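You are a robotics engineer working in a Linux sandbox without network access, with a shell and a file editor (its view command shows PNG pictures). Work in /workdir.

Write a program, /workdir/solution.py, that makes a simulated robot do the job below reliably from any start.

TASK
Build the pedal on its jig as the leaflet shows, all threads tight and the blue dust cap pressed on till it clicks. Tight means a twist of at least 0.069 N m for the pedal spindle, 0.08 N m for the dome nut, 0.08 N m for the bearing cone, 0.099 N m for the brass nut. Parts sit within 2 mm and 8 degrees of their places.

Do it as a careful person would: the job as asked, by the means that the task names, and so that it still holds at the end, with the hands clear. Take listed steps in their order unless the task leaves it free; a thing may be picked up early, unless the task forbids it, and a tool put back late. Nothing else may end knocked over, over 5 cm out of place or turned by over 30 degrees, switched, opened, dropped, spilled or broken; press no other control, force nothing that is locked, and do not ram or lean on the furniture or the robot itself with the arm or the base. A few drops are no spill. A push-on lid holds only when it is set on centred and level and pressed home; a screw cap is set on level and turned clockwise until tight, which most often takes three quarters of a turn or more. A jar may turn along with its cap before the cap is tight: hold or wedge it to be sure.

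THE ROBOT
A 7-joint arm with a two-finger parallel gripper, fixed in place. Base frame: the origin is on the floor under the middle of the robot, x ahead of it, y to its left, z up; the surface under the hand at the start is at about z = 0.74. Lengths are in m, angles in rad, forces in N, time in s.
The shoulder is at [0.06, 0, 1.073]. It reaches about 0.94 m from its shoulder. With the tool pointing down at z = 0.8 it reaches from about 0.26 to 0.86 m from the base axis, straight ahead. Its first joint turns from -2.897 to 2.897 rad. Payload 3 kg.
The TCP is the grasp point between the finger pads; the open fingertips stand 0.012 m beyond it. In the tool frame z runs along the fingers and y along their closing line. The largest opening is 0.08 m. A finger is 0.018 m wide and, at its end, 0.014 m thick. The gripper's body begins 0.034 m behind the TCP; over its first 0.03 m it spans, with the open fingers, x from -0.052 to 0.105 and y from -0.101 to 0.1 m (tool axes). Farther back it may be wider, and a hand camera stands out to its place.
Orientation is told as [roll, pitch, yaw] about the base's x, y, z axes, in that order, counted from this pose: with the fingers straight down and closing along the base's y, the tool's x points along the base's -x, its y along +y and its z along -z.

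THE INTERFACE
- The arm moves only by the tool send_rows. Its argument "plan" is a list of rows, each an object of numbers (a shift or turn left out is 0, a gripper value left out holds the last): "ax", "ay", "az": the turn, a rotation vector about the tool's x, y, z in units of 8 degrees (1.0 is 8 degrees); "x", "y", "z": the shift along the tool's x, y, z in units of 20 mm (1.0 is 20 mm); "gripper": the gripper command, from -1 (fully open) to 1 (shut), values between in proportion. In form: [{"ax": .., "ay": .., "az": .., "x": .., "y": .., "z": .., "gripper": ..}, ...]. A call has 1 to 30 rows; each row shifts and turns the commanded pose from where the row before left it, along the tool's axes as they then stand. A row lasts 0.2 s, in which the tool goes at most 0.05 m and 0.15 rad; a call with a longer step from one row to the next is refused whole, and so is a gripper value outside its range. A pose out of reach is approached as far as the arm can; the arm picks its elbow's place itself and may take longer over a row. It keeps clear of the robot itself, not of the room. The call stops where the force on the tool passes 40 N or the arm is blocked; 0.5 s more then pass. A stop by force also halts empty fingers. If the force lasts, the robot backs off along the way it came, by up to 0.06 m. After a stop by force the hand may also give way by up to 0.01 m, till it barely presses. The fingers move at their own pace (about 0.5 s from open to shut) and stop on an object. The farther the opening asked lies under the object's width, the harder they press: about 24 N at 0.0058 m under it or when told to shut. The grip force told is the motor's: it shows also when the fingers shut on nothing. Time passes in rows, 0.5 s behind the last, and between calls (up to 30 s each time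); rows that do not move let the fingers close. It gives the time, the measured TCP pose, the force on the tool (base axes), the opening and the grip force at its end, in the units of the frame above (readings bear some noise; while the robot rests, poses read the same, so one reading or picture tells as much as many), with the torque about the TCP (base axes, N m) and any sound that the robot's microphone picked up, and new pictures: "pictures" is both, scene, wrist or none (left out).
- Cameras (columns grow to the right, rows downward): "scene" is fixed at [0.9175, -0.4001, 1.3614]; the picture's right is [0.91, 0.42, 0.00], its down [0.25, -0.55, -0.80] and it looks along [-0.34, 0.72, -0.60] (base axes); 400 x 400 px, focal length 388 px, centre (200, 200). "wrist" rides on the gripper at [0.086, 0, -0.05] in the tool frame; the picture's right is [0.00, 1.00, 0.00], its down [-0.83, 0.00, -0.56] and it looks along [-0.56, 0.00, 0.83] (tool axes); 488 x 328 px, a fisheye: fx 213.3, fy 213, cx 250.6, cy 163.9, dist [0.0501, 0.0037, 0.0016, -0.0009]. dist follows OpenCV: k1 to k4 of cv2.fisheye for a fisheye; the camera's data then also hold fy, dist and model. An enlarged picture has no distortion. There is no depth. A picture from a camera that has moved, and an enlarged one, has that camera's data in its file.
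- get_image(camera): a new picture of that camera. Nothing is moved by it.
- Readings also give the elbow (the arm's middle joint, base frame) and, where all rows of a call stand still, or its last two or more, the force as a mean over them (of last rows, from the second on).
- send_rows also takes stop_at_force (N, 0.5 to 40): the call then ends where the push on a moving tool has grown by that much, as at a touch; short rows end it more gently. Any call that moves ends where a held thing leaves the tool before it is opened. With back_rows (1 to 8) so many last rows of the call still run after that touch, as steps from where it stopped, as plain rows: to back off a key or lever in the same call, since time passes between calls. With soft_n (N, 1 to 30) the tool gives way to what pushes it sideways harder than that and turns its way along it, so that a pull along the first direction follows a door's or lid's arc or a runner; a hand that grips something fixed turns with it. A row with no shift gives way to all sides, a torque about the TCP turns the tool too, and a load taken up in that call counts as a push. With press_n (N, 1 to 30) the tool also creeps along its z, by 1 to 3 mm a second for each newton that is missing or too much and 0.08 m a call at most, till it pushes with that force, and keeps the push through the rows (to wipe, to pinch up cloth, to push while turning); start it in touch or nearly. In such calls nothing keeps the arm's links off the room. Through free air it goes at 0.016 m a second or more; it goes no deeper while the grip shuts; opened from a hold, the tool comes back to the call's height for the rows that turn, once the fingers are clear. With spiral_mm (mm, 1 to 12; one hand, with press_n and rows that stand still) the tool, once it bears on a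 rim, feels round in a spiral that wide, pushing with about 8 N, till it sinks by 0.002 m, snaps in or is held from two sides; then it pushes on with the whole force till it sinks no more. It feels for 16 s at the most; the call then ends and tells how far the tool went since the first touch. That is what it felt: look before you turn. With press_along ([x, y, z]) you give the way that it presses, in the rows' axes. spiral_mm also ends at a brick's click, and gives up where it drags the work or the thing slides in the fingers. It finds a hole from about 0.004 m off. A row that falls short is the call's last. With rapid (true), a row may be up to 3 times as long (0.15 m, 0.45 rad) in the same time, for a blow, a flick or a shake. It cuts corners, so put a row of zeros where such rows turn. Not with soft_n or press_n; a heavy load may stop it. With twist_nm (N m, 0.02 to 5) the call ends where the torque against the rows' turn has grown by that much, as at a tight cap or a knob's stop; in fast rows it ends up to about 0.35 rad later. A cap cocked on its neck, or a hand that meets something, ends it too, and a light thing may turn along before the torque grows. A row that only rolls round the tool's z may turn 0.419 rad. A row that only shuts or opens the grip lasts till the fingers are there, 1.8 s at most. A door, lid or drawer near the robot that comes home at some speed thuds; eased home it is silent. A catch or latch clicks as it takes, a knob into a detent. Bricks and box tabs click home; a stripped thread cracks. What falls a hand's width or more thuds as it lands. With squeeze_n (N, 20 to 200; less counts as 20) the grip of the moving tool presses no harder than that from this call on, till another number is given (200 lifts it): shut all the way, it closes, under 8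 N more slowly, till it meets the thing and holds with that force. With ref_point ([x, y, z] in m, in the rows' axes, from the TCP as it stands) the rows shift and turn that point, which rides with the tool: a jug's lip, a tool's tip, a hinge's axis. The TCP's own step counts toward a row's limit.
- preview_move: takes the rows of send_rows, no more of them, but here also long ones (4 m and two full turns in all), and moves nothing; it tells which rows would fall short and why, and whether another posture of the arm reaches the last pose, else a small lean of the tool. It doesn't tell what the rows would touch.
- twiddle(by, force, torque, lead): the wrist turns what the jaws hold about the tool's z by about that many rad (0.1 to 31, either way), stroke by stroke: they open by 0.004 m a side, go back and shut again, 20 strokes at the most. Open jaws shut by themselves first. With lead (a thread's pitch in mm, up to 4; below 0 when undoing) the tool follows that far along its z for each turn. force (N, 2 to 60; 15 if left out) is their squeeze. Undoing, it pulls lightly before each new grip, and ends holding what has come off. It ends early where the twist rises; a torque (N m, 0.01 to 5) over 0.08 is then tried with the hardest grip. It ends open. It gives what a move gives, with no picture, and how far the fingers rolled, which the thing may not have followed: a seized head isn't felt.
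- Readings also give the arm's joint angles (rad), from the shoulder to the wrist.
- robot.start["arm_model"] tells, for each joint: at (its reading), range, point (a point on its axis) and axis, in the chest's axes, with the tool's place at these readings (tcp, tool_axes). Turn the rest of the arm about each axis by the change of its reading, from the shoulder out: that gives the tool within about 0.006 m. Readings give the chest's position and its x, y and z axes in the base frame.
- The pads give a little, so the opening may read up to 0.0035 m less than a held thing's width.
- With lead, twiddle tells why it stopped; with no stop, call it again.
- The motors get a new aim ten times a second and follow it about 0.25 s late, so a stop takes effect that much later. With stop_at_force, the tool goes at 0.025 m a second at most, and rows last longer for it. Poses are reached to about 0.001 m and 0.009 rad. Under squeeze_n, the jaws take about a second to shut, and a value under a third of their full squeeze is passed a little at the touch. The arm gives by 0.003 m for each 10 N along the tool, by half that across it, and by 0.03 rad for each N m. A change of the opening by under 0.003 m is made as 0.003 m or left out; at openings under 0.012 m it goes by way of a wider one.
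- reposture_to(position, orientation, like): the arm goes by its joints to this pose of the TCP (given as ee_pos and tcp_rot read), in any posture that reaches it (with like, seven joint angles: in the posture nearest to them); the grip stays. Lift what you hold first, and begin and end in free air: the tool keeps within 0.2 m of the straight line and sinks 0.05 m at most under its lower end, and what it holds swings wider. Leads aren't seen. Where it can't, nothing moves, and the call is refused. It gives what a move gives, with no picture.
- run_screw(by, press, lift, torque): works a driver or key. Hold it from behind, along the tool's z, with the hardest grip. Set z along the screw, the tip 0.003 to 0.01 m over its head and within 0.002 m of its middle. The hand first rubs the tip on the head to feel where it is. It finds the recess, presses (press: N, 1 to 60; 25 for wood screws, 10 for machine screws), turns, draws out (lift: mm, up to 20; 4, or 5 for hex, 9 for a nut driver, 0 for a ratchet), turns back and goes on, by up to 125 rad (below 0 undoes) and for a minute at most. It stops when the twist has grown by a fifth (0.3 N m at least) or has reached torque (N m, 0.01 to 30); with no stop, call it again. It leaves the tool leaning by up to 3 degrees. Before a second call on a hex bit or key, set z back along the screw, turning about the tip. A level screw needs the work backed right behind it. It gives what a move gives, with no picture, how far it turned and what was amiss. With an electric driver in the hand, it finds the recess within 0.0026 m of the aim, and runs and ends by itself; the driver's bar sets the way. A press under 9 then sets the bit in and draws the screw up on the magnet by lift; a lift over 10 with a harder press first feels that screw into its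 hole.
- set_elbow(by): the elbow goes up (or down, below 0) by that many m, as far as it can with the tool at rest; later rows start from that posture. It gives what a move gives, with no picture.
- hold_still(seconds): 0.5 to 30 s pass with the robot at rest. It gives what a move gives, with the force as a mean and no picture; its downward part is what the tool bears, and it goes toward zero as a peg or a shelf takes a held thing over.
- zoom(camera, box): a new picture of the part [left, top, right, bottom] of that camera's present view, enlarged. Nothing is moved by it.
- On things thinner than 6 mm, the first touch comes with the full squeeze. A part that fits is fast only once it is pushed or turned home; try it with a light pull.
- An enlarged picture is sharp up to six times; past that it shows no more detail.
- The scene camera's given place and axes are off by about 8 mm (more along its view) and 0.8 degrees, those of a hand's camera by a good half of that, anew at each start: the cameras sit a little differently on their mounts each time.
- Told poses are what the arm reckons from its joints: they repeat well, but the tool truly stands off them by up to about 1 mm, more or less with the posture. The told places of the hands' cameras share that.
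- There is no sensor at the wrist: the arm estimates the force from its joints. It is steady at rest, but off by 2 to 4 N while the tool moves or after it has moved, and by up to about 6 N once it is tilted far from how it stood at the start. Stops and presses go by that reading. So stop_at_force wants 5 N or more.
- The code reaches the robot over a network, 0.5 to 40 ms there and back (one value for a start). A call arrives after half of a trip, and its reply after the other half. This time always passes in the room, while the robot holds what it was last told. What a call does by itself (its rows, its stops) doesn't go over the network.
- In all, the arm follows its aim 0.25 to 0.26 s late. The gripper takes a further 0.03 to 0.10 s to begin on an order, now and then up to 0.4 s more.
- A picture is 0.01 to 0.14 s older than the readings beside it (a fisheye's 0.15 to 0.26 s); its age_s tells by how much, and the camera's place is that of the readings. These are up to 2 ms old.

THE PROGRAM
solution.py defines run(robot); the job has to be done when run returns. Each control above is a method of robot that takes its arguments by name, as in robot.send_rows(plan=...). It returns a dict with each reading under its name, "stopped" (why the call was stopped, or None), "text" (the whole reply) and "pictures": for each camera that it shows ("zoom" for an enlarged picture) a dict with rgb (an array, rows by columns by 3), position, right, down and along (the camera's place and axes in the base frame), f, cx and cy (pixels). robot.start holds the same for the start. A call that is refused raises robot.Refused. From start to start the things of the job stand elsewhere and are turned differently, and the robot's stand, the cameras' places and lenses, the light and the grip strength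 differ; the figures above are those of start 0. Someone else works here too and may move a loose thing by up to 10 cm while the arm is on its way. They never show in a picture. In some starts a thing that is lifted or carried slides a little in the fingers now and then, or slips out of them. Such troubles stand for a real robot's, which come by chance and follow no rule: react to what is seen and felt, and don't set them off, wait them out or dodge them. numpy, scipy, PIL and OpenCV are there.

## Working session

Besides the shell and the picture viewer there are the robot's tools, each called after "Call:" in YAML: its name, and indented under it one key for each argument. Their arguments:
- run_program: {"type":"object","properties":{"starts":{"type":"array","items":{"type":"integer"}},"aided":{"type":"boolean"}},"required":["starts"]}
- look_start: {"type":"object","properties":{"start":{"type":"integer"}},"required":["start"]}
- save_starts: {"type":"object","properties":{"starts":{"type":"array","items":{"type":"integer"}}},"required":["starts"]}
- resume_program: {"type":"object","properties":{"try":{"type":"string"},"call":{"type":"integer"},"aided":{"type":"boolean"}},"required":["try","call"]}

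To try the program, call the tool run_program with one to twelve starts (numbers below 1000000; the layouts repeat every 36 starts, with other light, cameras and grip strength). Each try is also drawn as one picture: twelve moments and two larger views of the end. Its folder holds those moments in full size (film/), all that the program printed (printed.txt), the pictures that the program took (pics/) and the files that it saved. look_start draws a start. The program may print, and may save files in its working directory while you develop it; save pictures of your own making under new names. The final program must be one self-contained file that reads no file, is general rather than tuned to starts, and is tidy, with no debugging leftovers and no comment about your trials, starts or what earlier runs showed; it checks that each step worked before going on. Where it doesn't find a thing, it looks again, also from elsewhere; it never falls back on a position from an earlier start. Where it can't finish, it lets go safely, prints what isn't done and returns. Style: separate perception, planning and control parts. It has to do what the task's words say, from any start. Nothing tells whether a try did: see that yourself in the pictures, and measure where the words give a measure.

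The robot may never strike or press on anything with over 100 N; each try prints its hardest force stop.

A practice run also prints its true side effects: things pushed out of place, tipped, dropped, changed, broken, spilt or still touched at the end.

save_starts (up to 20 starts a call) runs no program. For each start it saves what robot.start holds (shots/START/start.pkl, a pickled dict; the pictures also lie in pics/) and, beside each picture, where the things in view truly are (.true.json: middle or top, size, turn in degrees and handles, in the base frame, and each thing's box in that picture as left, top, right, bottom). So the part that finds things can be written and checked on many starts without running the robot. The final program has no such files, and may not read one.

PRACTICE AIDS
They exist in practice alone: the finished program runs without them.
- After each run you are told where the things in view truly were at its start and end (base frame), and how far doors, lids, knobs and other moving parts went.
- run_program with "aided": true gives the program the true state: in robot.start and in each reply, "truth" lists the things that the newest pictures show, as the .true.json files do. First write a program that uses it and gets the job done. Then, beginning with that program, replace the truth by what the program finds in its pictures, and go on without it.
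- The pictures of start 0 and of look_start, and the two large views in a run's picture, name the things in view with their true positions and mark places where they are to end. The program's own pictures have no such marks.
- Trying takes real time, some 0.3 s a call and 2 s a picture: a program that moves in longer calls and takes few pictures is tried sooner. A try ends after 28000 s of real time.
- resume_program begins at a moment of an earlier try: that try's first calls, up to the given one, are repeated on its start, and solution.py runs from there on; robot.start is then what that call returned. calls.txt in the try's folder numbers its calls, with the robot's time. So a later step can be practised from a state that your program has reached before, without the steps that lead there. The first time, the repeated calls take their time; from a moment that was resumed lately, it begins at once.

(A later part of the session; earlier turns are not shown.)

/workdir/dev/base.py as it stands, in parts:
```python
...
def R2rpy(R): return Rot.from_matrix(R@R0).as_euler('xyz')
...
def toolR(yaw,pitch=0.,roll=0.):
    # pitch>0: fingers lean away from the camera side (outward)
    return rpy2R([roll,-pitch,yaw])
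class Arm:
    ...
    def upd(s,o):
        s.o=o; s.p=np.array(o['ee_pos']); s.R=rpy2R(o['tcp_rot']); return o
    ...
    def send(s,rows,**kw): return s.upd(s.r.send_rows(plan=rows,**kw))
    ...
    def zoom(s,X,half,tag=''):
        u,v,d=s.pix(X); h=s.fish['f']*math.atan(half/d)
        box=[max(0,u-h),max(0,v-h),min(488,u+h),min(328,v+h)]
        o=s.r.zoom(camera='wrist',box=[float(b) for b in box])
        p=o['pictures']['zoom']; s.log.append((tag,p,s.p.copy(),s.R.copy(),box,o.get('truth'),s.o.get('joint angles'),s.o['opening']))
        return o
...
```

Call:
run_program:
  starts: [17,1,9,10]

```text
start 17: the program ran to its end; ended at 92 s after 67 calls; force stops 0; side effects: none; picture: runs/008_start17/film.png
truly, at the start (base frame, m): red seal ring middle [0.272, 0.425, 0.766], turned -49.0 degrees; ball cage middle [0.312, 0.38, 0.764], turned -49.0 degrees; ball cage middle [0.352, 0.335, 0.764], turned -49.0 degrees; rod plate middle [0.535, 0.25, 0.783], turned 57.0 degrees; pedal barrel middle [0.471, 0.467, 0.785], turned -49.0 degrees; rubber block middle [0.468, 0.342, 0.775], turned -144.0 degrees; amber reflector middle [0.67, 0.257, 0.779], turned -45.0 degrees; rubber block middle [0.622, 0.046, 0.775], turned -105.0 degrees; amber reflector middle [0.711, 0.216, 0.779], turned -45.0 degrees; cup plate middle [0.351, 0.415, 0.767], turned -49.0 degrees; cone washer middle [0.668, 0.173, 0.763], turned -45.0 degrees; pedal spindle middle [0.414, 0.53, 0.816], turned -49.0 degrees; dome nut middle [0.817, 0.24, 0.756], turned -150.0 degrees; dome nut middle [0.689, 0.337, 0.746], turned -163.0 degrees; bearing cone middle [0.627, 0.214, 0.766], turned -45.0 degrees; brass nut middle [0.709, 0.132, 0.763], turned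 -45.0 degrees
truly, at the end (base frame, m): red seal ring middle [0.272, 0.425, 0.766], turned -49.0 degrees; ball cage middle [0.312, 0.38, 0.764], turned -49.0 degrees; ball cage middle [0.352, 0.335, 0.764], turned -49.0 degrees; rod plate middle [0.535, 0.25, 0.783], turned 57.0 degrees; pedal barrel middle [0.471, 0.467, 0.785], turned -49.0 degrees; rubber block middle [0.468, 0.342, 0.775], turned -144.0 degrees; amber reflector middle [0.67, 0.257, 0.779], turned -45.0 degrees; rubber block middle [0.622, 0.046, 0.775], turned -105.0 degrees; amber reflector middle [0.711, 0.216, 0.779], turned -45.0 degrees; cup plate middle [0.351, 0.415, 0.767], turned -49.0 degrees; cone washer middle [0.668, 0.173, 0.763], turned -45.0 degrees; pedal spindle middle [0.414, 0.53, 0.816], turned -49.0 degrees; dome nut middle [0.817, 0.24, 0.756], turned -150.0 degrees; dome nut middle [0.689, 0.337, 0.746], turned -163.0 degrees; bearing cone middle [0.627, 0.214, 0.766], turned -45.0 degrees; brass nut middle [0.709, 0.132, 0.763], turned -45.0 degrees
, 0.3501, 0.9495] | tcp_rot: [-0.004, 0.003, 0.784] | contact_force: [0.1, -0.3, -0.8] | ft_torque: [0.1, 0.04, 0.04] | opening: 0.0801 | gripper_force: 0.1 | joint angles: [0.607, 0.346, -0.005, 1.929, -0.002, 0.871, -0.182] | elbow: [0.212, 0.1049, 1.3419] | chest position: [0.0, -0.0001, 1.073] | chest axes: [[1.0, 0.0001, 0.0], [-0.0001, 1.0, 0.0], [0.0, 0.0, 1.0]] 2.0295310020446777
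arr [-0.2 -0.1  0.5] [4.  3.  1.4] cam [-0.21  0.07  0.46] [2.4 3.  1.3]
fast [-0.1  0.4  0.2] [2.  3.  1.4] cam [-0.63  0.45  0.26] [2.1 3.  1.5]
fast [-0.5  0.2 -0.5] [4.  1.  1.4] cam [-0.5   0.41 -0.6 ] [2.3 2.3 1.4]
fast [-0.   0.3  0.4] [2.  3.  1.4] cam [0.13 0.03 0.59] [2.2 3.3 1.5]
fast [ 0.2 -0.3 -0.2] [4.  3.  1.4] cam [ 0.52 -0.55  0.07] [2.2 3.1 1.5]
fast [ 0.1  0.  -0.1] [4.  3.  1.4] cam [-0.08  0.09 -0.26] [2.1 2.8 1.4]
slow [-0.2 -0.5 -0.1] [2.  3.  1.4] cam [-0.16 -0.39 -0.13] [2.1 3.1 1.4]
slow [-0.3 -0.3  0.1] [2.  3.  1.4] cam [-0.33 -0.44  0.29] [2.  3.3 1.5]
slow [ 0.1  0.  -0.3] [2.  3.  1.4] cam [-0.16  0.08 -0.36] [2.2 2.8 1.6]
slow [-0.3  0.2 -0.4] [2.  3.  1.4] cam [-0.26  0.29 -0.25] [2.2 2.9 1.6]
slow [-0.2 -0.   0.5] [2.  3.  1.4] cam [-0.12  0.09  0.44] [2.1 2.8 1.3]
slow+wait [-0.4  0.2  0.2] [4.  1.  1.4] cam [-0.36  0.29  0.1 ] [2.1 2.3 1.3]
slow+wait [ 0.1 -0.2 -0.3] [4.  1.  1.4] cam [-0.24 -0.3  -0.19] [2.3 2.4 1.4]
slow+wait [-0.1 -0.3  0. ] [4.  1.  1.4] cam [-0.35 -0.25  0.22] [2.1 2.6 1.4]
slow+wait [-0.2  0.2 -0.5] [4.  1.  1.4] cam [-0.26  0.27 -0.6 ] [2.  2.3 1.2]
slow+wait [-0.3  0.  -0.4] [4.  1.  1.4] cam [-0.4  -0.02 -0.6 ] [2.  2.4 1.2]
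veryslow [-0.4 -0.1 -0.4] [2.  1.  1.4] cam [-0.81 -0.06 -0.28] [2.3 2.6 1.2]
veryslow [-0.3  0.4  0.5] [2.  3.  1.4] cam [-0.28  0.17  0.44] [1.8 2.8 1.5]
veryslow [-0.2 -0.1  0.6] [2.  3.  1.4] cam [-0.08 -0.07  0.73] [1.9 2.7 1.4]
veryslow [-0.3  0.   0.4] [2.  3.  1.4] cam [-0.35  0.23  0.62] [2.1 2.5 1.3]
veryslow [-0.5  0.1  0. ] [2.  3.  1.4] cam [-0.17  0.33  0.32] [2.1 2.5 1.3]
20 s hold 18.426163911819458
hold [-0.6  0.2 -0.1] [2.  1.  1.4] cam [-0.32  0.34  0.2 ] [2.1 2.4 1.3]
6.5 s rows 4.0800559520721436
{'stopped': None, 'text': 'would fall short: row 1, 2 (row 1: the arm is stretched; short by 0.214 m and 0.0 rad; no clear posture reaches the last pose from here)', 'would fall short': 'row 1, 2 (row 1: the arm is stretched; short by 0.214 m and 0.0 rad; no clear posture reaches the last pose from here)', 'pictures': {}} 0.3685770034790039
1798858544.7619147 1798858665.5640876

start 1: the program ran to its end; ended at 91 s after 67 calls; force stops 0; side effects: none; picture: runs/008_start1/film.png
truly, at the start (base frame, m): red seal ring middle [0.406, 0.461, 0.766], turned -42.0 degrees; ball cage middle [0.45, 0.421, 0.764], turned -42.0 degrees; ball cage middle [0.495, 0.38, 0.764], turned -42.0 degrees; rod plate middle [0.366, 0.552, 0.783], turned -155.0 degrees; pedal barrel middle [0.598, 0.524, 0.785], turned -42.0 degrees; rubber block middle [0.52, 0.22, 0.775], turned -30.0 degrees; amber reflector middle [0.741, 0.274, 0.779], turned -45.0 degrees; rubber block middle [0.542, 0.31, 0.754], turned 45.0 degrees; amber reflector middle [0.782, 0.233, 0.779], turned -45.0 degrees; cup plate middle [0.485, 0.459, 0.767], turned -42.0 degrees; cone washer middle [0.739, 0.191, 0.763], turned -45.0 degrees; pedal spindle middle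 [0.535, 0.581, 0.816], turned -42.0 degrees; dome nut middle [0.808, 0.252, 0.756], turned -102.0 degrees; dome nut middle [0.534, 0.264, 0.746], turned -10.0 degrees; bearing cone middle [0.698, 0.232, 0.766], turned -45.0 degrees; brass nut middle [0.78, 0.149, 0.763], turned -45.0 degrees
truly, at the end (base frame, m): red seal ring middle [0.406, 0.461, 0.766], turned -42.0 degrees; ball cage middle [0.45, 0.421, 0.764], turned -42.0 degrees; ball cage middle [0.495, 0.38, 0.764], turned -42.0 degrees; rod plate middle [0.366, 0.552, 0.783], turned -155.0 degrees; pedal barrel middle [0.598, 0.524, 0.785], turned -42.0 degrees; rubber block middle [0.52, 0.22, 0.775], turned -30.0 degrees; amber reflector middle [0.741, 0.274, 0.779], turned -45.0 degrees; rubber block middle [0.542, 0.31, 0.754], turned 45.0 degrees; amber reflector middle [0.782, 0.233, 0.779], turned -45.0 degrees; cup plate middle [0.485, 0.459, 0.767], turned -42.0 degrees; cone washer middle [0.739, 0.191, 0.763], turned -45.0 degrees; pedal spindle middle [0.535, 0.581, 0.816], turned -42.0 degrees; dome nut middle [0.808, 0.252, 0.756], turned -102.0 degrees; dome nut middle [0.534, 0.264, 0.746], turned -10.0 degrees; bearing cone middle [0.698, 0.232, 0.766], turned -45.0 degrees; brass nut middle [0.78, 0.149, 0.763], turned -45.0 degrees
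8 | gripper_force: 0.1 | joint angles: [0.595, 0.346, 0.007, 1.927, -0.002, 0.871, -0.182] | elbow: [0.2132, 0.104, 1.3419] | chest position: [0.0001, 0.0003, 1.0731] | chest axes: [[1.0, 0.0001, 0.0], [-0.0001, 1.0, 0.0], [0.0, 0.0, 1.0]] 2.5355803966522217
arr [-0.1 -0.3  0.1] [-2.   4.   1.4] cam [-0.13 -0.34  0.38] [-0.   3.2  1.8]
fast [ 0.4  0.3 -0.1] [-2.  -0.   2.4] cam [ 0.48  0.1  -0.01] [-0.5  1.   1.3]
fast [-0.1 -0.1  0.4] [-2.   2.   2.4] cam [-0.04 -0.08  0.44] [-0.6  1.6  1.4]
fast [ 0.5 -0.3 -0.1] [-2.   2.   0.4] cam [ 0.19 -0.39  0.14] [-0.6  1.6  1.4]
fast [-0.1  0.  -0.5] [-2.  -0.   0.4] cam [-0.29 -0.01 -0.4 ] [-0.3  1.1  1.6]
fast [ 0.6  0.1 -0.4] [-2.  -0.   0.4] cam [ 0.56 -0.05 -0.08] [-0.4  1.4  1.1]
slow [-0.3  0.3  0.1] [-2.   2.   0.4] cam [-0.3   0.22  0.14] [-0.5  1.6  1.6]
slow [ 0.2  0.3 -0.2] [-2.   2.   0.4] cam [ 0.29  0.25 -0.07] [-0.5  1.5  1.6]
slow [-0.1 -0.6  0.8] [-2.   2.   0.4] cam [-0.06 -0.73  0.87] [-0.8  1.9  1.2]
slow [-0.1 -0.3  0.1] [-2.   2.   0.4] cam [-0.32 -0.4   0.25] [-0.6  1.7  1.5]
slow [ 0.2 -0.1  0.2] [-2.  -0.   0.4] cam [ 0.1  -0.22  0.43] [-0.5  1.5  1.5]
slow+wait [-0.2 -0.1  0.1] [-2.  -0.   0.4] cam [-0.34 -0.2   0.23] [-0.3  1.5  1.1]
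slow+wait [-0.  -0.4  0. ] [-2.  -0.   0.4] cam [-0.52 -0.67  0.2 ] [-0.4  1.2  1.4]
slow+wait [-0.2 -0.3 -0.3] [-2.  -0.   0.4] cam [-0.27 -0.26 -0.18] [-0.3  1.3  1.4]
slow+wait [-0.2  0.4  0. ] [-2.  -0.   0.4] cam [-0.24  0.16  0.22] [-0.3  1.3  1.3]
slow+wait [-0.4  0.2 -0.4] [-2.  -0.   0.4] cam [-0.59  0.08 -0.28] [-0.3  1.3  1.4]
veryslow [-0.  -0.3  0.6] [-2.  -0.   0.4] cam [-0.1  -0.15  0.71] [-0.5  1.2  1.4]
veryslow [-0.1  0.1  0.3] [-2.  -0.   0.4] cam [ 0.01 -0.07  0.54] [-0.3  1.6  1.3]
veryslow [ 0.1 -0.4  0.1] [-2.  -0.   0.4] cam [-0.02 -0.66  0.3 ] [-0.6  1.2  1.5]
veryslow [-0.1  0.   0. ] [-2.  -0.   0.4] cam [-0.12  0.09  0.53] [-0.8  1.5  1.4]
veryslow [-0.3  0.2 -0.4] [-2.  -0.   0.4] cam [-0.22  0.2  -0.27] [-0.3  1.5  1.1]
20 s hold 21.866461277008057
hold [-0.1  0.3  0.4] [-2.  -0.   0.4] cam [-0.38  0.    0.6 ] [-0.4  1.1  1.7]
6.5 s rows 4.160239934921265
{'stopped': None, 'text': 'would fall short: row 1, 2 (row 1: the arm is stretched; short by 0.214 m and 0.0 rad; no clear posture reaches the last pose from here)', 'would fall short': 'row 1, 2 (row 1: the arm is stretched; short by 0.214 m and 0.0 rad; no clear posture reaches the last pose from here)', 'pictures': {}} 0.3616600036621094
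1798858543.71814 1798858664.1741066

start 9: the program ran to its end; ended at 91 s after 67 calls; force stops 0; side effects: none; picture: runs/008_start9/film.png
truly, at the start (base frame, m): red seal ring middle [0.286, 0.471, 0.766], turned -54.0 degrees; ball cage middle [0.321, 0.423, 0.764], turned -54.0 degrees; ball cage middle [0.357, 0.374, 0.764], turned -54.0 degrees; rod plate middle [0.411, 0.489, 0.8], turned -54.0 degrees; pedal barrel middle [0.487, 0.495, 0.785], turned -54.0 degrees; rubber block middle [0.476, 0.266, 0.775], turned -22.0 degrees; amber reflector middle [0.655, 0.248, 0.779], turned -47.0 degrees; rubber block middle [0.507, 0.14, 0.753], turned -49.0 degrees; amber reflector middle [0.694, 0.206, 0.779], turned -47.0 degrees; cup plate middle [0.363, 0.453, 0.767], turned -54.0 degrees; cone washer middle [0.651, 0.164, 0.763], turned -47.0 degrees; pedal spindle middle [0.436, 0.563, 0.816], turned -54.0 degrees; dome nut middle [0.462, 0.337, 0.746], turned 36.0 degrees; dome nut middle [0.589, 0.418, 0.746], turned -115.0 degrees; bearing cone middle [0.611, 0.206, 0.766], turned -47.0 degrees; brass nut middle [0.691, 0.122, 0.763], turned -47.0 degrees
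truly, at the end (base frame, m): red seal ring middle [0.286, 0.471, 0.766], turned -54.0 degrees; ball cage middle [0.321, 0.423, 0.764], turned -54.0 degrees; ball cage middle [0.357, 0.374, 0.764], turned -54.0 degrees; rod plate middle [0.411, 0.489, 0.8], turned -54.0 degrees; pedal barrel middle [0.487, 0.495, 0.785], turned -54.0 degrees; rubber block middle [0.476, 0.266, 0.775], turned -22.0 degrees; amber reflector middle [0.655, 0.248, 0.779], turned -47.0 degrees; rubber block middle [0.507, 0.14, 0.753], turned -49.0 degrees; amber reflector middle [0.694, 0.206, 0.779], turned -47.0 degrees; cup plate middle [0.363, 0.453, 0.767], turned -54.0 degrees; cone washer middle [0.651, 0.164, 0.763], turned -47.0 degrees; pedal spindle middle [0.436, 0.563, 0.816], turned -54.0 degrees; dome nut middle [0.462, 0.337, 0.746], turned 36.0 degrees; dome nut middle [0.589, 0.418, 0.746], turned -115.0 degrees; bearing cone middle [0.611, 0.206, 0.766], turned -47.0 degrees; brass nut middle [0.691, 0.122, 0.763], turned -47.0 degrees
ing: 0.0799 | gripper_force: 0.1 | joint angles: [0.609, 0.347, -0.007, 1.927, 0.002, 0.871, -0.18] | elbow: [0.212, 0.106, 1.342] | chest position: [0.0001, 0.0001, 1.0731] | chest axes: [[1.0, 0.0001, 0.0], [-0.0001, 1.0, 0.0], [0.0, 0.0, 1.0]] 2.043699264526367
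arr [-0.5  0.6  0.7] [-0.   3.   5.4] cam [-0.33  0.84  0.71] [-0.   4.7  4.5]
fast [-0.4 -0.  -0.1] [-0.   3.   5.4] cam [-0.44  0.01  0.03] [-0.6  3.8  4.9]
fast [-0.2 -0.3 -0.4] [-0.   3.   5.4] cam [ 0.06 -0.4  -0.29] [-0.3  3.5  4.9]
fast [0.1 0.5 0.2] [-0.   3.   5.4] cam [0.1  0.38 0.34] [-0.5  3.9  4.7]
fast [-0.1  0.1  0.7] [-0.   3.   5.4] cam [-0.19  0.19  0.78] [-0.1  4.3  4.9]
fast [-0.4  0.  -0.4] [-0.   3.   5.4] cam [-0.52 -0.04 -0.18] [0.1 3.7 4.9]
slow [ 0.2 -0.2  0.7] [-0.   3.   5.4] cam [ 0.04 -0.15  0.57] [-0.4  4.2  4.9]
slow [-0.5 -0.3  0.2] [-0.   3.   5.4] cam [-0.43 -0.17  0.45] [-0.5  4.   4.8]
slow [-0.4 -0.1 -0.2] [-0.   3.   5.4] cam [-0.46  0.01 -0.18] [-0.6  3.7  4.8]
slow [-0.   0.2 -0.2] [-0.   3.   5.4] cam [-0.08  0.01 -0.09] [-0.6  3.6  4.8]
slow [ 0.3 -0.1  0.1] [-0.   3.   5.4] cam [ 0.22 -0.08  0.13] [-0.7  3.8  4.9]
slow+wait [ 0.2 -0.2  0.6] [-0.   3.   5.4] cam [ 0.27 -0.17  0.52] [-0.4  3.6  4.9]
slow+wait [-0.7 -0.4 -0.4] [-0.   3.   5.4] cam [-0.45 -0.45  0.14] [-0.5  3.9  4.7]
slow+wait [-0.1 -0.8 -0.2] [-0.   3.   5.4] cam [-0.1  -0.77  0.29] [-0.5  3.3  4.8]
slow+wait [ 0.2 -0.5 -0.4] [-0.   3.   5.4] cam [ 0.15 -0.42 -0.1 ] [-0.5  3.4  4.9]
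slow+wait [-0.2 -0.7 -0.3] [-0.   3.   5.4] cam [-0.13 -0.71  0.09] [-0.5  3.4  4.8]
veryslow [-0.2 -0.3 -0.1] [-0.   3.   5.4] cam [-0.05 -0.22  0.01] [-0.5  3.5  4.7]
veryslow [-0.1 -0.6 -0.1] [-0.   3.   5.4] cam [-0.22 -0.45  0.04] [-0.4  3.9  5. ]
veryslow [ 0.  -0.2 -0.5] [-0.   3.   5.4] cam [-0.02 -0.22 -0.46] [-0.9  3.9  4.7]
veryslow [-0.1 -0.1  0.4] [-0.   3.   5.4] cam [-0.15 -0.09  0.53] [-0.4  3.7  4.9]
veryslow [-0.4 -0.  -0.4] [-0.   3.   5.4] cam [-0.39  0.03 -0.07] [-0.7  3.7  4.7]
20 s hold 22.532960414886475
hold [-0.4 -0.  -0.5] [-0.   3.   5.4] cam [-0.39  0.03 -0.18] [-0.7  3.7  4.7]
6.5 s rows 3.8627822399139404
{'stopped': None, 'text': 'would fall short: row 1, 2 (row 1: the arm is stretched; short by 0.214 m and 0.0 rad; no clear posture reaches the last pose from here)', 'would fall short': 'row 1, 2 (row 1: the arm is stretched; short by 0.214 m and 0.0 rad; no clear posture reaches the last pose from here)', 'pictures': {}} 0.3635742664337158
1798858543.7057521 1798858665.9967046

start 10: the program ran to its end; ended at 91 s after 67 calls; force stops 0; side effects: none; picture: runs/008_start10/film.png
truly, at the start (base frame, m): red seal ring middle [0.313, 0.447, 0.766], turned -38.0 degrees; ball cage middle [0.36, 0.41, 0.764], turned -38.0 degrees; ball cage middle [0.407, 0.373, 0.764], turned -38.0 degrees; rod plate middle [0.476, 0.406, 0.755], turned 89.0 degrees; pedal barrel middle [0.501, 0.523, 0.785], turned -38.0 degrees; rubber block middle [0.653, 0.093, 0.775], turned -14.0 degrees; amber reflector middle [0.705, 0.292, 0.779], turned -45.0 degrees; rubber block middle [0.824, 0.335, 0.775], turned 140.0 degrees; amber reflector middle [0.746, 0.251, 0.779], turned -45.0 degrees; cup plate middle [0.392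, 0.451, 0.767], turned -38.0 degrees; cone washer middle [0.704, 0.209, 0.763], turned -45.0 degrees; pedal spindle middle [0.434, 0.576, 0.816], turned -38.0 degrees; dome nut middle [0.764, 0.088, 0.746], turned -59.0 degrees; dome nut middle [0.61, 0.292, 0.746], turned -9.0 degrees; bearing cone middle [0.663, 0.25, 0.766], turned -45.0 degrees; brass nut middle [0.745, 0.168, 0.763], turned -45.0 degrees
truly, at the end (base frame, m): red seal ring middle [0.313, 0.447, 0.766], turned -38.0 degrees; ball cage middle [0.36, 0.41, 0.764], turned -38.0 degrees; ball cage middle [0.407, 0.373, 0.764], turned -38.0 degrees; rod plate middle [0.476, 0.406, 0.755], turned 89.0 degrees; pedal barrel middle [0.501, 0.523, 0.785], turned -38.0 degrees; rubber block middle [0.653, 0.093, 0.775], turned -14.0 degrees; amber reflector middle [0.705, 0.292, 0.779], turned -45.0 degrees; rubber block middle [0.824, 0.335, 0.775], turned 140.0 degrees; amber reflector middle [0.746, 0.251, 0.779], turned -45.0 degrees; cup plate middle [0.392, 0.451, 0.767], turned -38.0 degrees; cone washer middle [0.704, 0.209, 0.763], turned -45.0 degrees; pedal spindle middle [0.434, 0.576, 0.816], turned -38.0 degrees; dome nut middle [0.764, 0.088, 0.746], turned -59.0 degrees; dome nut middle [0.61, 0.292, 0.746], turned -9.0 degrees; bearing cone middle [0.663, 0.25, 0.766], turned -45.0 degrees; brass nut middle [0.745, 0.168, 0.763], turned -45.0 degrees
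ening: 0.08 | gripper_force: 0.1 | joint angles: [0.592, 0.346, 0.01, 1.929, -0.002, 0.869, -0.18] | elbow: [0.2131, 0.104, 1.3419] | chest position: [0.0001, -0.0, 1.073] | chest axes: [[1.0, 0.0001, 0.0], [-0.0001, 1.0, 0.0], [0.0, 0.0, 1.0]] 2.4303572177886963
arr [-0.3  0.1  0.1] [-3.   2.   3.4] cam [-0.4   0.31  0.26] [-2.3  0.6  3.7]
fast [ 0.1  0.  -0.3] [-3.  -2.   3.4] cam [-0.08 -0.4  -0.24] [-2.9 -1.6  3.6]
fast [0.3 0.2 0.2] [-3.  -0.   3.4] cam [0.61 0.05 0.21] [-3.1 -1.   3.8]
fast [ 0.3 -0.2  0. ] [-3.  -0.   3.4] cam [ 0.2   0.09 -0.08] [-3.1 -0.9  3.9]
fast [ 0.3  0.4 -0.6] [-3.  -2.   3.4] cam [ 0.14  0.35 -0.63] [-3.1 -1.5  4. ]
fast [ 0.4 -0.1  0. ] [-3.  -0.   3.4] cam [ 0.66 -0.06  0.13] [-3.2 -0.8  3.7]
slow [ 0.3 -0.5  0.3] [-3.  -0.   3.4] cam [ 0.5  -0.45  0.45] [-3.2 -0.6  3.6]
slow [ 0.3 -0.2  0. ] [-3.  -0.   3.4] cam [ 0.17 -0.38  0.23] [-3.  -0.9  3.7]
slow [-0.1  0.2  0.3] [-3.  -0.   3.4] cam [-0.05  0.05  0.35] [-3.3 -0.6  3.4]
slow [ 0.2 -0.3 -0.2] [-3.  -0.   3.4] cam [ 0.18 -0.53 -0.18] [-3.1 -0.9  3.6]
slow [ 0.  -0.4 -0.2] [-3.  -0.   3.4] cam [-0.09 -0.48  0.03] [-3.5 -0.8  3.8]
slow+wait [-0.1  0.1 -0.1] [-3.  -2.   3.4] cam [-0.12 -0.21  0.19] [-3.4 -1.2  3.8]
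slow+wait [-0.  -0.2 -0.2] [-3.  -2.   3.4] cam [-0.01 -0.25 -0.22] [-2.9 -1.4  3.8]
slow+wait [-0.8 -0.3 -0.2] [-3.  -2.   3.4] cam [-0.91 -0.11 -0.23] [-2.8 -1.6  3.5]
slow+wait [-0.4 -0.8  0.3] [-3.  -2.   3.4] cam [-0.17 -0.71 -0.14] [-2.9 -1.6  3.9]
slow+wait [-0.  -0.3 -0.4] [-3.  -2.   3.4] cam [-0.03 -0.26 -0.33] [-3.3 -1.5  3.8]
veryslow [ 0.3 -0.3  0. ] [-3.  -2.   3.4] cam [ 0.27 -0.59  0.09] [-3.1 -1.3  4. ]
veryslow [ 0.   0.4 -0.2] [-3.  -2.   3.4] cam [ 0.15  0.14 -0.51] [-3.1 -1.3  3.9]
veryslow [-0.2 -0.1  0.4] [-3.  -2.   3.4] cam [-0.27 -0.31  0.52] [-3.1 -1.   3.7]
veryslow [-0.1 -0.2  0.2] [-3.  -2.   3.4] cam [-0.19 -0.22  0.09] [-3.3 -1.3  4. ]
veryslow [-0.   0.   0.5] [-3.  -0.   3.4] cam [-0.07 -0.05  0.5 ] [-3.3 -1.2  4. ]
20 s hold 16.62234878540039
hold [-0.1  0.   0.4] [-3.  -2.   3.4] cam [-0.23 -0.06  0.37] [-3.3 -1.5  4.1]
6.5 s rows 7.492363691329956
{'stopped': None, 'text': 'would fall short: row 1, 2 (row 1: the arm is stretched; short by 0.214 m and 0.0 rad; no clear posture reaches the last pose from here)', 'would fall short': 'row 1, 2 (row 1: the arm is stretched; short by 0.214 m and 0.0 rad; no clear posture reaches the last pose from here)', 'pictures': {}} 0.36585068702697754
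1798858543.7167988 1798858661.247525
```

```bash
cd /workdir
cat > dev/e7.py <<'E'
def run(robot):
    a=Arm(robot); out=[]
    MOUNT_p=np.array([87.55,.61,-51.0])*1e-3; MOUNT_R=Rot.from_rotvec([-.46816,-.46731,1.51953]).as_matrix()
    def true():
        p=robot.zoom(camera='wrist',box=[200,100,240,140])['pictures']['zoom']
        R=Rot.from_matrix(np.array([p['right'],p['down'],p['along']]).T).as_matrix()@MOUNT_R.T
        return p['position']-R@MOUNT_p,R
    f=open('log.txt','w')
    for yaw in (45,-20):
        R=toolR(math.radians(yaw)); P=np.array([0.57,0.35,1.05])
        a.upd(robot.reposture_to(position=[float(x) for x in P],orientation=[float(x) for x in R2rpy(R)],like=[0.6,0.3,0,2.0,0,0.9,-0.2]))
        last=None; c=np.zeros(3)
        for ax in (0,1,2):
            for i in range(16):
                d=np.eye(3)[ax]*0.0002; c+=d; t=R.T@d/0.02
                a.send([dict(x=float(t[0]),y=float(t[1]),z=float(t[2]))]); 
                if last is None or np.linalg.norm(a.p-last)>0.00035:
                    last=a.p.copy(); p,Rr=true(); print(yaw,np.round(c*1e3,1),np.round((a.p-P)*1e3,1),np.round((p-P)*1e3,2),np.round(Rot.from_matrix(Rr@R.T).as_rotvec()*1e3,1),a.o['joint angles'],file=f)
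E
cat dev/base.py dev/e7.py > solution.py
```

```text
(no output)
```

Call:
run_program:
  starts: [17]

```text
start 17: the program ran to its end; ended at 75 s after 122 calls; force stops 0; side effects: none; picture: runs/009_start17/film.png
truly, at the start (base frame, m): red seal ring middle [0.272, 0.425, 0.766], turned -49.0 degrees; ball cage middle [0.312, 0.38, 0.764], turned -49.0 degrees; ball cage middle [0.352, 0.335, 0.764], turned -49.0 degrees; rod plate middle [0.535, 0.25, 0.783], turned 57.0 degrees; pedal barrel middle [0.471, 0.467, 0.785], turned -49.0 degrees; rubber block middle [0.468, 0.342, 0.775], turned -144.0 degrees; amber reflector middle [0.67, 0.257, 0.779], turned -45.0 degrees; rubber block middle [0.622, 0.046, 0.775], turned -105.0 degrees; amber reflector middle [0.711, 0.216, 0.779], turned -45.0 degrees; cup plate middle [0.351, 0.415, 0.767], turned -49.0 degrees; cone washer middle [0.668, 0.173, 0.763], turned -45.0 degrees; pedal spindle middle [0.414, 0.53, 0.816], turned -49.0 degrees; dome nut middle [0.817, 0.24, 0.756], turned -150.0 degrees; dome nut middle [0.689, 0.337, 0.746], turned -163.0 degrees; bearing cone middle [0.627, 0.214, 0.766], turned -45.0 degrees; brass nut middle [0.709, 0.132, 0.763], turned -45.0 degrees
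truly, at the end (base frame, m): red seal ring middle [0.272, 0.425, 0.766], turned -49.0 degrees; ball cage middle [0.312, 0.38, 0.764], turned -49.0 degrees; ball cage middle [0.352, 0.335, 0.764], turned -49.0 degrees; rod plate middle [0.535, 0.25, 0.783], turned 57.0 degrees; pedal barrel middle [0.471, 0.467, 0.785], turned -49.0 degrees; rubber block middle [0.468, 0.342, 0.775], turned -144.0 degrees; amber reflector middle [0.67, 0.257, 0.779], turned -45.0 degrees; rubber block middle [0.622, 0.046, 0.775], turned -105.0 degrees; amber reflector middle [0.711, 0.216, 0.779], turned -45.0 degrees; cup plate middle [0.351, 0.415, 0.767], turned -49.0 degrees; cone washer middle [0.668, 0.173, 0.763], turned -45.0 degrees; pedal spindle middle [0.414, 0.53, 0.816], turned -49.0 degrees; dome nut middle [0.817, 0.24, 0.756], turned -150.0 degrees; dome nut middle [0.689, 0.337, 0.746], turned -163.0 degrees; bearing cone middle [0.627, 0.214, 0.766], turned -45.0 degrees; brass nut middle [0.709, 0.132, 0.763], turned -45.0 degrees
```

```bash
cd /workdir; cat $(ls -d runs/*start17 | tail -1)/log.txt
```

```text
45 [0.2 0.  0. ] [ 0.  -0.2 -0.2] [-0.17 -0.15 -0.42] [ 3.3  2.  -1.5] [0.604, 0.229, -0.003, 1.826, 0.005, 1.087, -0.185]
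45 [0.8 0.  0. ] [ 0.3  0.4 -0.2] [ 0.35  0.37 -0.17] [ 3.7  1.6 -1.5] [0.604, 0.23, -0.003, 1.822, 0.005, 1.087, -0.185]
45 [1. 0. 0.] [ 0.5  0.6 -0.5] [ 0.71  0.76 -0.13] [ 3.2  2.1 -1.3] [0.604, 0.232, -0.003, 1.82, 0.005, 1.089, -0.185]
45 [1.2 0.  0. ] [ 1.3 -0.2 -0.3] [ 1.21 -0.04 -0.23] [ 3.2  2.1 -1.3] [0.604, 0.232, -0.005, 1.82, 0.005, 1.089, -0.187]
45 [2.8 0.  0. ] [ 2.1  0.5 -0.2] [ 2.01  0.44 -0.35] [ 3.1  2.2 -1.4] [0.604, 0.236, -0.003, 1.817, 0.005, 1.091, -0.187]
45 [3.2 1.6 0. ] [2.5 0.9 0.2] [ 2.52  0.85 -0.03] [ 3.2  2.  -1.4] [0.604, 0.237, -0.003, 1.813, 0.005, 1.091, -0.187]
45 [3.2 2.2 0. ] [1.7 1.6 0.2] [1.83 1.74 0.07] [ 3.   1.8 -1.4] [0.604, 0.236, -0.003, 1.813, 0.005, 1.091, -0.185]
45 [3.2 3.  0. ] [ 2.6  2.2 -0.2] [ 2.19  2.57 -0.35] [ 3.2  2.4 -1.2] [0.604, 0.239, -0.003, 1.81, 0.005, 1.093, -0.185]
45 [3.2 3.2 0.6] [2.5 2.2 1. ] [2.61 2.37 0.98] [ 3.2  1.9 -1.2] [0.604, 0.239, -0.003, 1.808, 0.005, 1.094, -0.185]
45 [3.2 3.2 1.6] [2.7 2.5 2.2] [2.73 2.45 2.38] [ 3.2  1.9 -1.4] [0.604, 0.237, -0.003, 1.806, 0.005, 1.098, -0.185]
45 [3.2 3.2 2.6] [2.7 2.5 2.6] [2.59 2.46 2.63] [ 3.   2.4 -1.2] [0.604, 0.237, -0.003, 1.806, 0.005, 1.1, -0.185]
45 [3.2 3.2 2.8] [2.6 2.6 3. ] [2.6  2.46 3.06] [ 3.1  2.2 -1.2] [0.604, 0.237, -0.003, 1.805, 0.005, 1.1, -0.185]
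-20 [0.2 0.  0. ] [ 0.  -0.2  0. ] [ 0.1  -0.08 -0.14] [ 0.3 -3.3 -1. ] [1.304, 0.307, -0.775, 1.822, 0.237, 1.105, 0.796]
-20 [0.8 0.  0. ] [ 0.7  0.7 -0.3] [ 0.7   0.53 -0.15] [ 0.2 -3.1 -0.7] [1.302, 0.311, -0.775, 1.819, 0.239, 1.107, 0.794]
-20 [1.2 0.  0. ] [ 1.3 -0.3  0.1] [ 1.47 -0.38 -0.29] [ 0.6 -2.8 -1.2] [1.3, 0.311, -0.775, 1.817, 0.241, 1.107, 0.792]
-20 [1.8 0.  0. ] [ 2.3  0.7 -0.1] [ 2.38  0.42 -0.27] [ 0.2 -2.8 -0.9] [1.299, 0.316, -0.773, 1.813, 0.243, 1.108, 0.791]
-20 [2.8 0.  0. ] [3.1 0.3 0.2] [ 2.89  0.55 -0.27] [ 0.6 -3.1 -0.8] [1.297, 0.318, -0.773, 1.81, 0.244, 1.11, 0.789]
-20 [3.2 0.4 0. ] [3.7 1.2 0.4] [3.61 1.15 0.06] [ 0.5 -3.3 -0.8] [1.295, 0.321, -0.771, 1.806, 0.246, 1.11, 0.789]
-20 [3.2 1.2 0. ] [3.1 1.8 0.2] [ 3.1   1.96 -0.07] [ 0.7 -3.1 -0.8] [1.297, 0.319, -0.771, 1.806, 0.244, 1.11, 0.791]
-20 [3.2 2.2 0. ] [3.1 3.1 0.1] [ 3.19  3.53 -0.06] [ 0.7 -3.1 -1.1] [1.295, 0.323, -0.77, 1.803, 0.246, 1.112, 0.792]
-20 [3.2 3.2 0. ] [2.5 4.  0.1] [ 2.71  4.15 -0.04] [ 0.2 -3.3 -0.5] [1.297, 0.323, -0.77, 1.803, 0.246, 1.112, 0.794]
-20 [3.2 3.2 0.8] [2.6 4.  1.3] [2.41 4.04 0.97] [ 0.6 -3.5 -0.9] [1.297, 0.321, -0.77, 1.801, 0.246, 1.114, 0.794]
-20 [3.2 3.2 1.8] [2.6 4.  2.2] [2.71 4.26 2.05] [ 0.7 -3.3 -0.7] [1.297, 0.321, -0.77, 1.799, 0.244, 1.115, 0.794]
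-20 [3.2 3.2 2.8] [2.7 4.1 3.1] [2.7  3.85 2.95] [ 0.6 -3.3 -0.8] [1.297, 0.319, -0.77, 1.799, 0.243, 1.119, 0.796]
```

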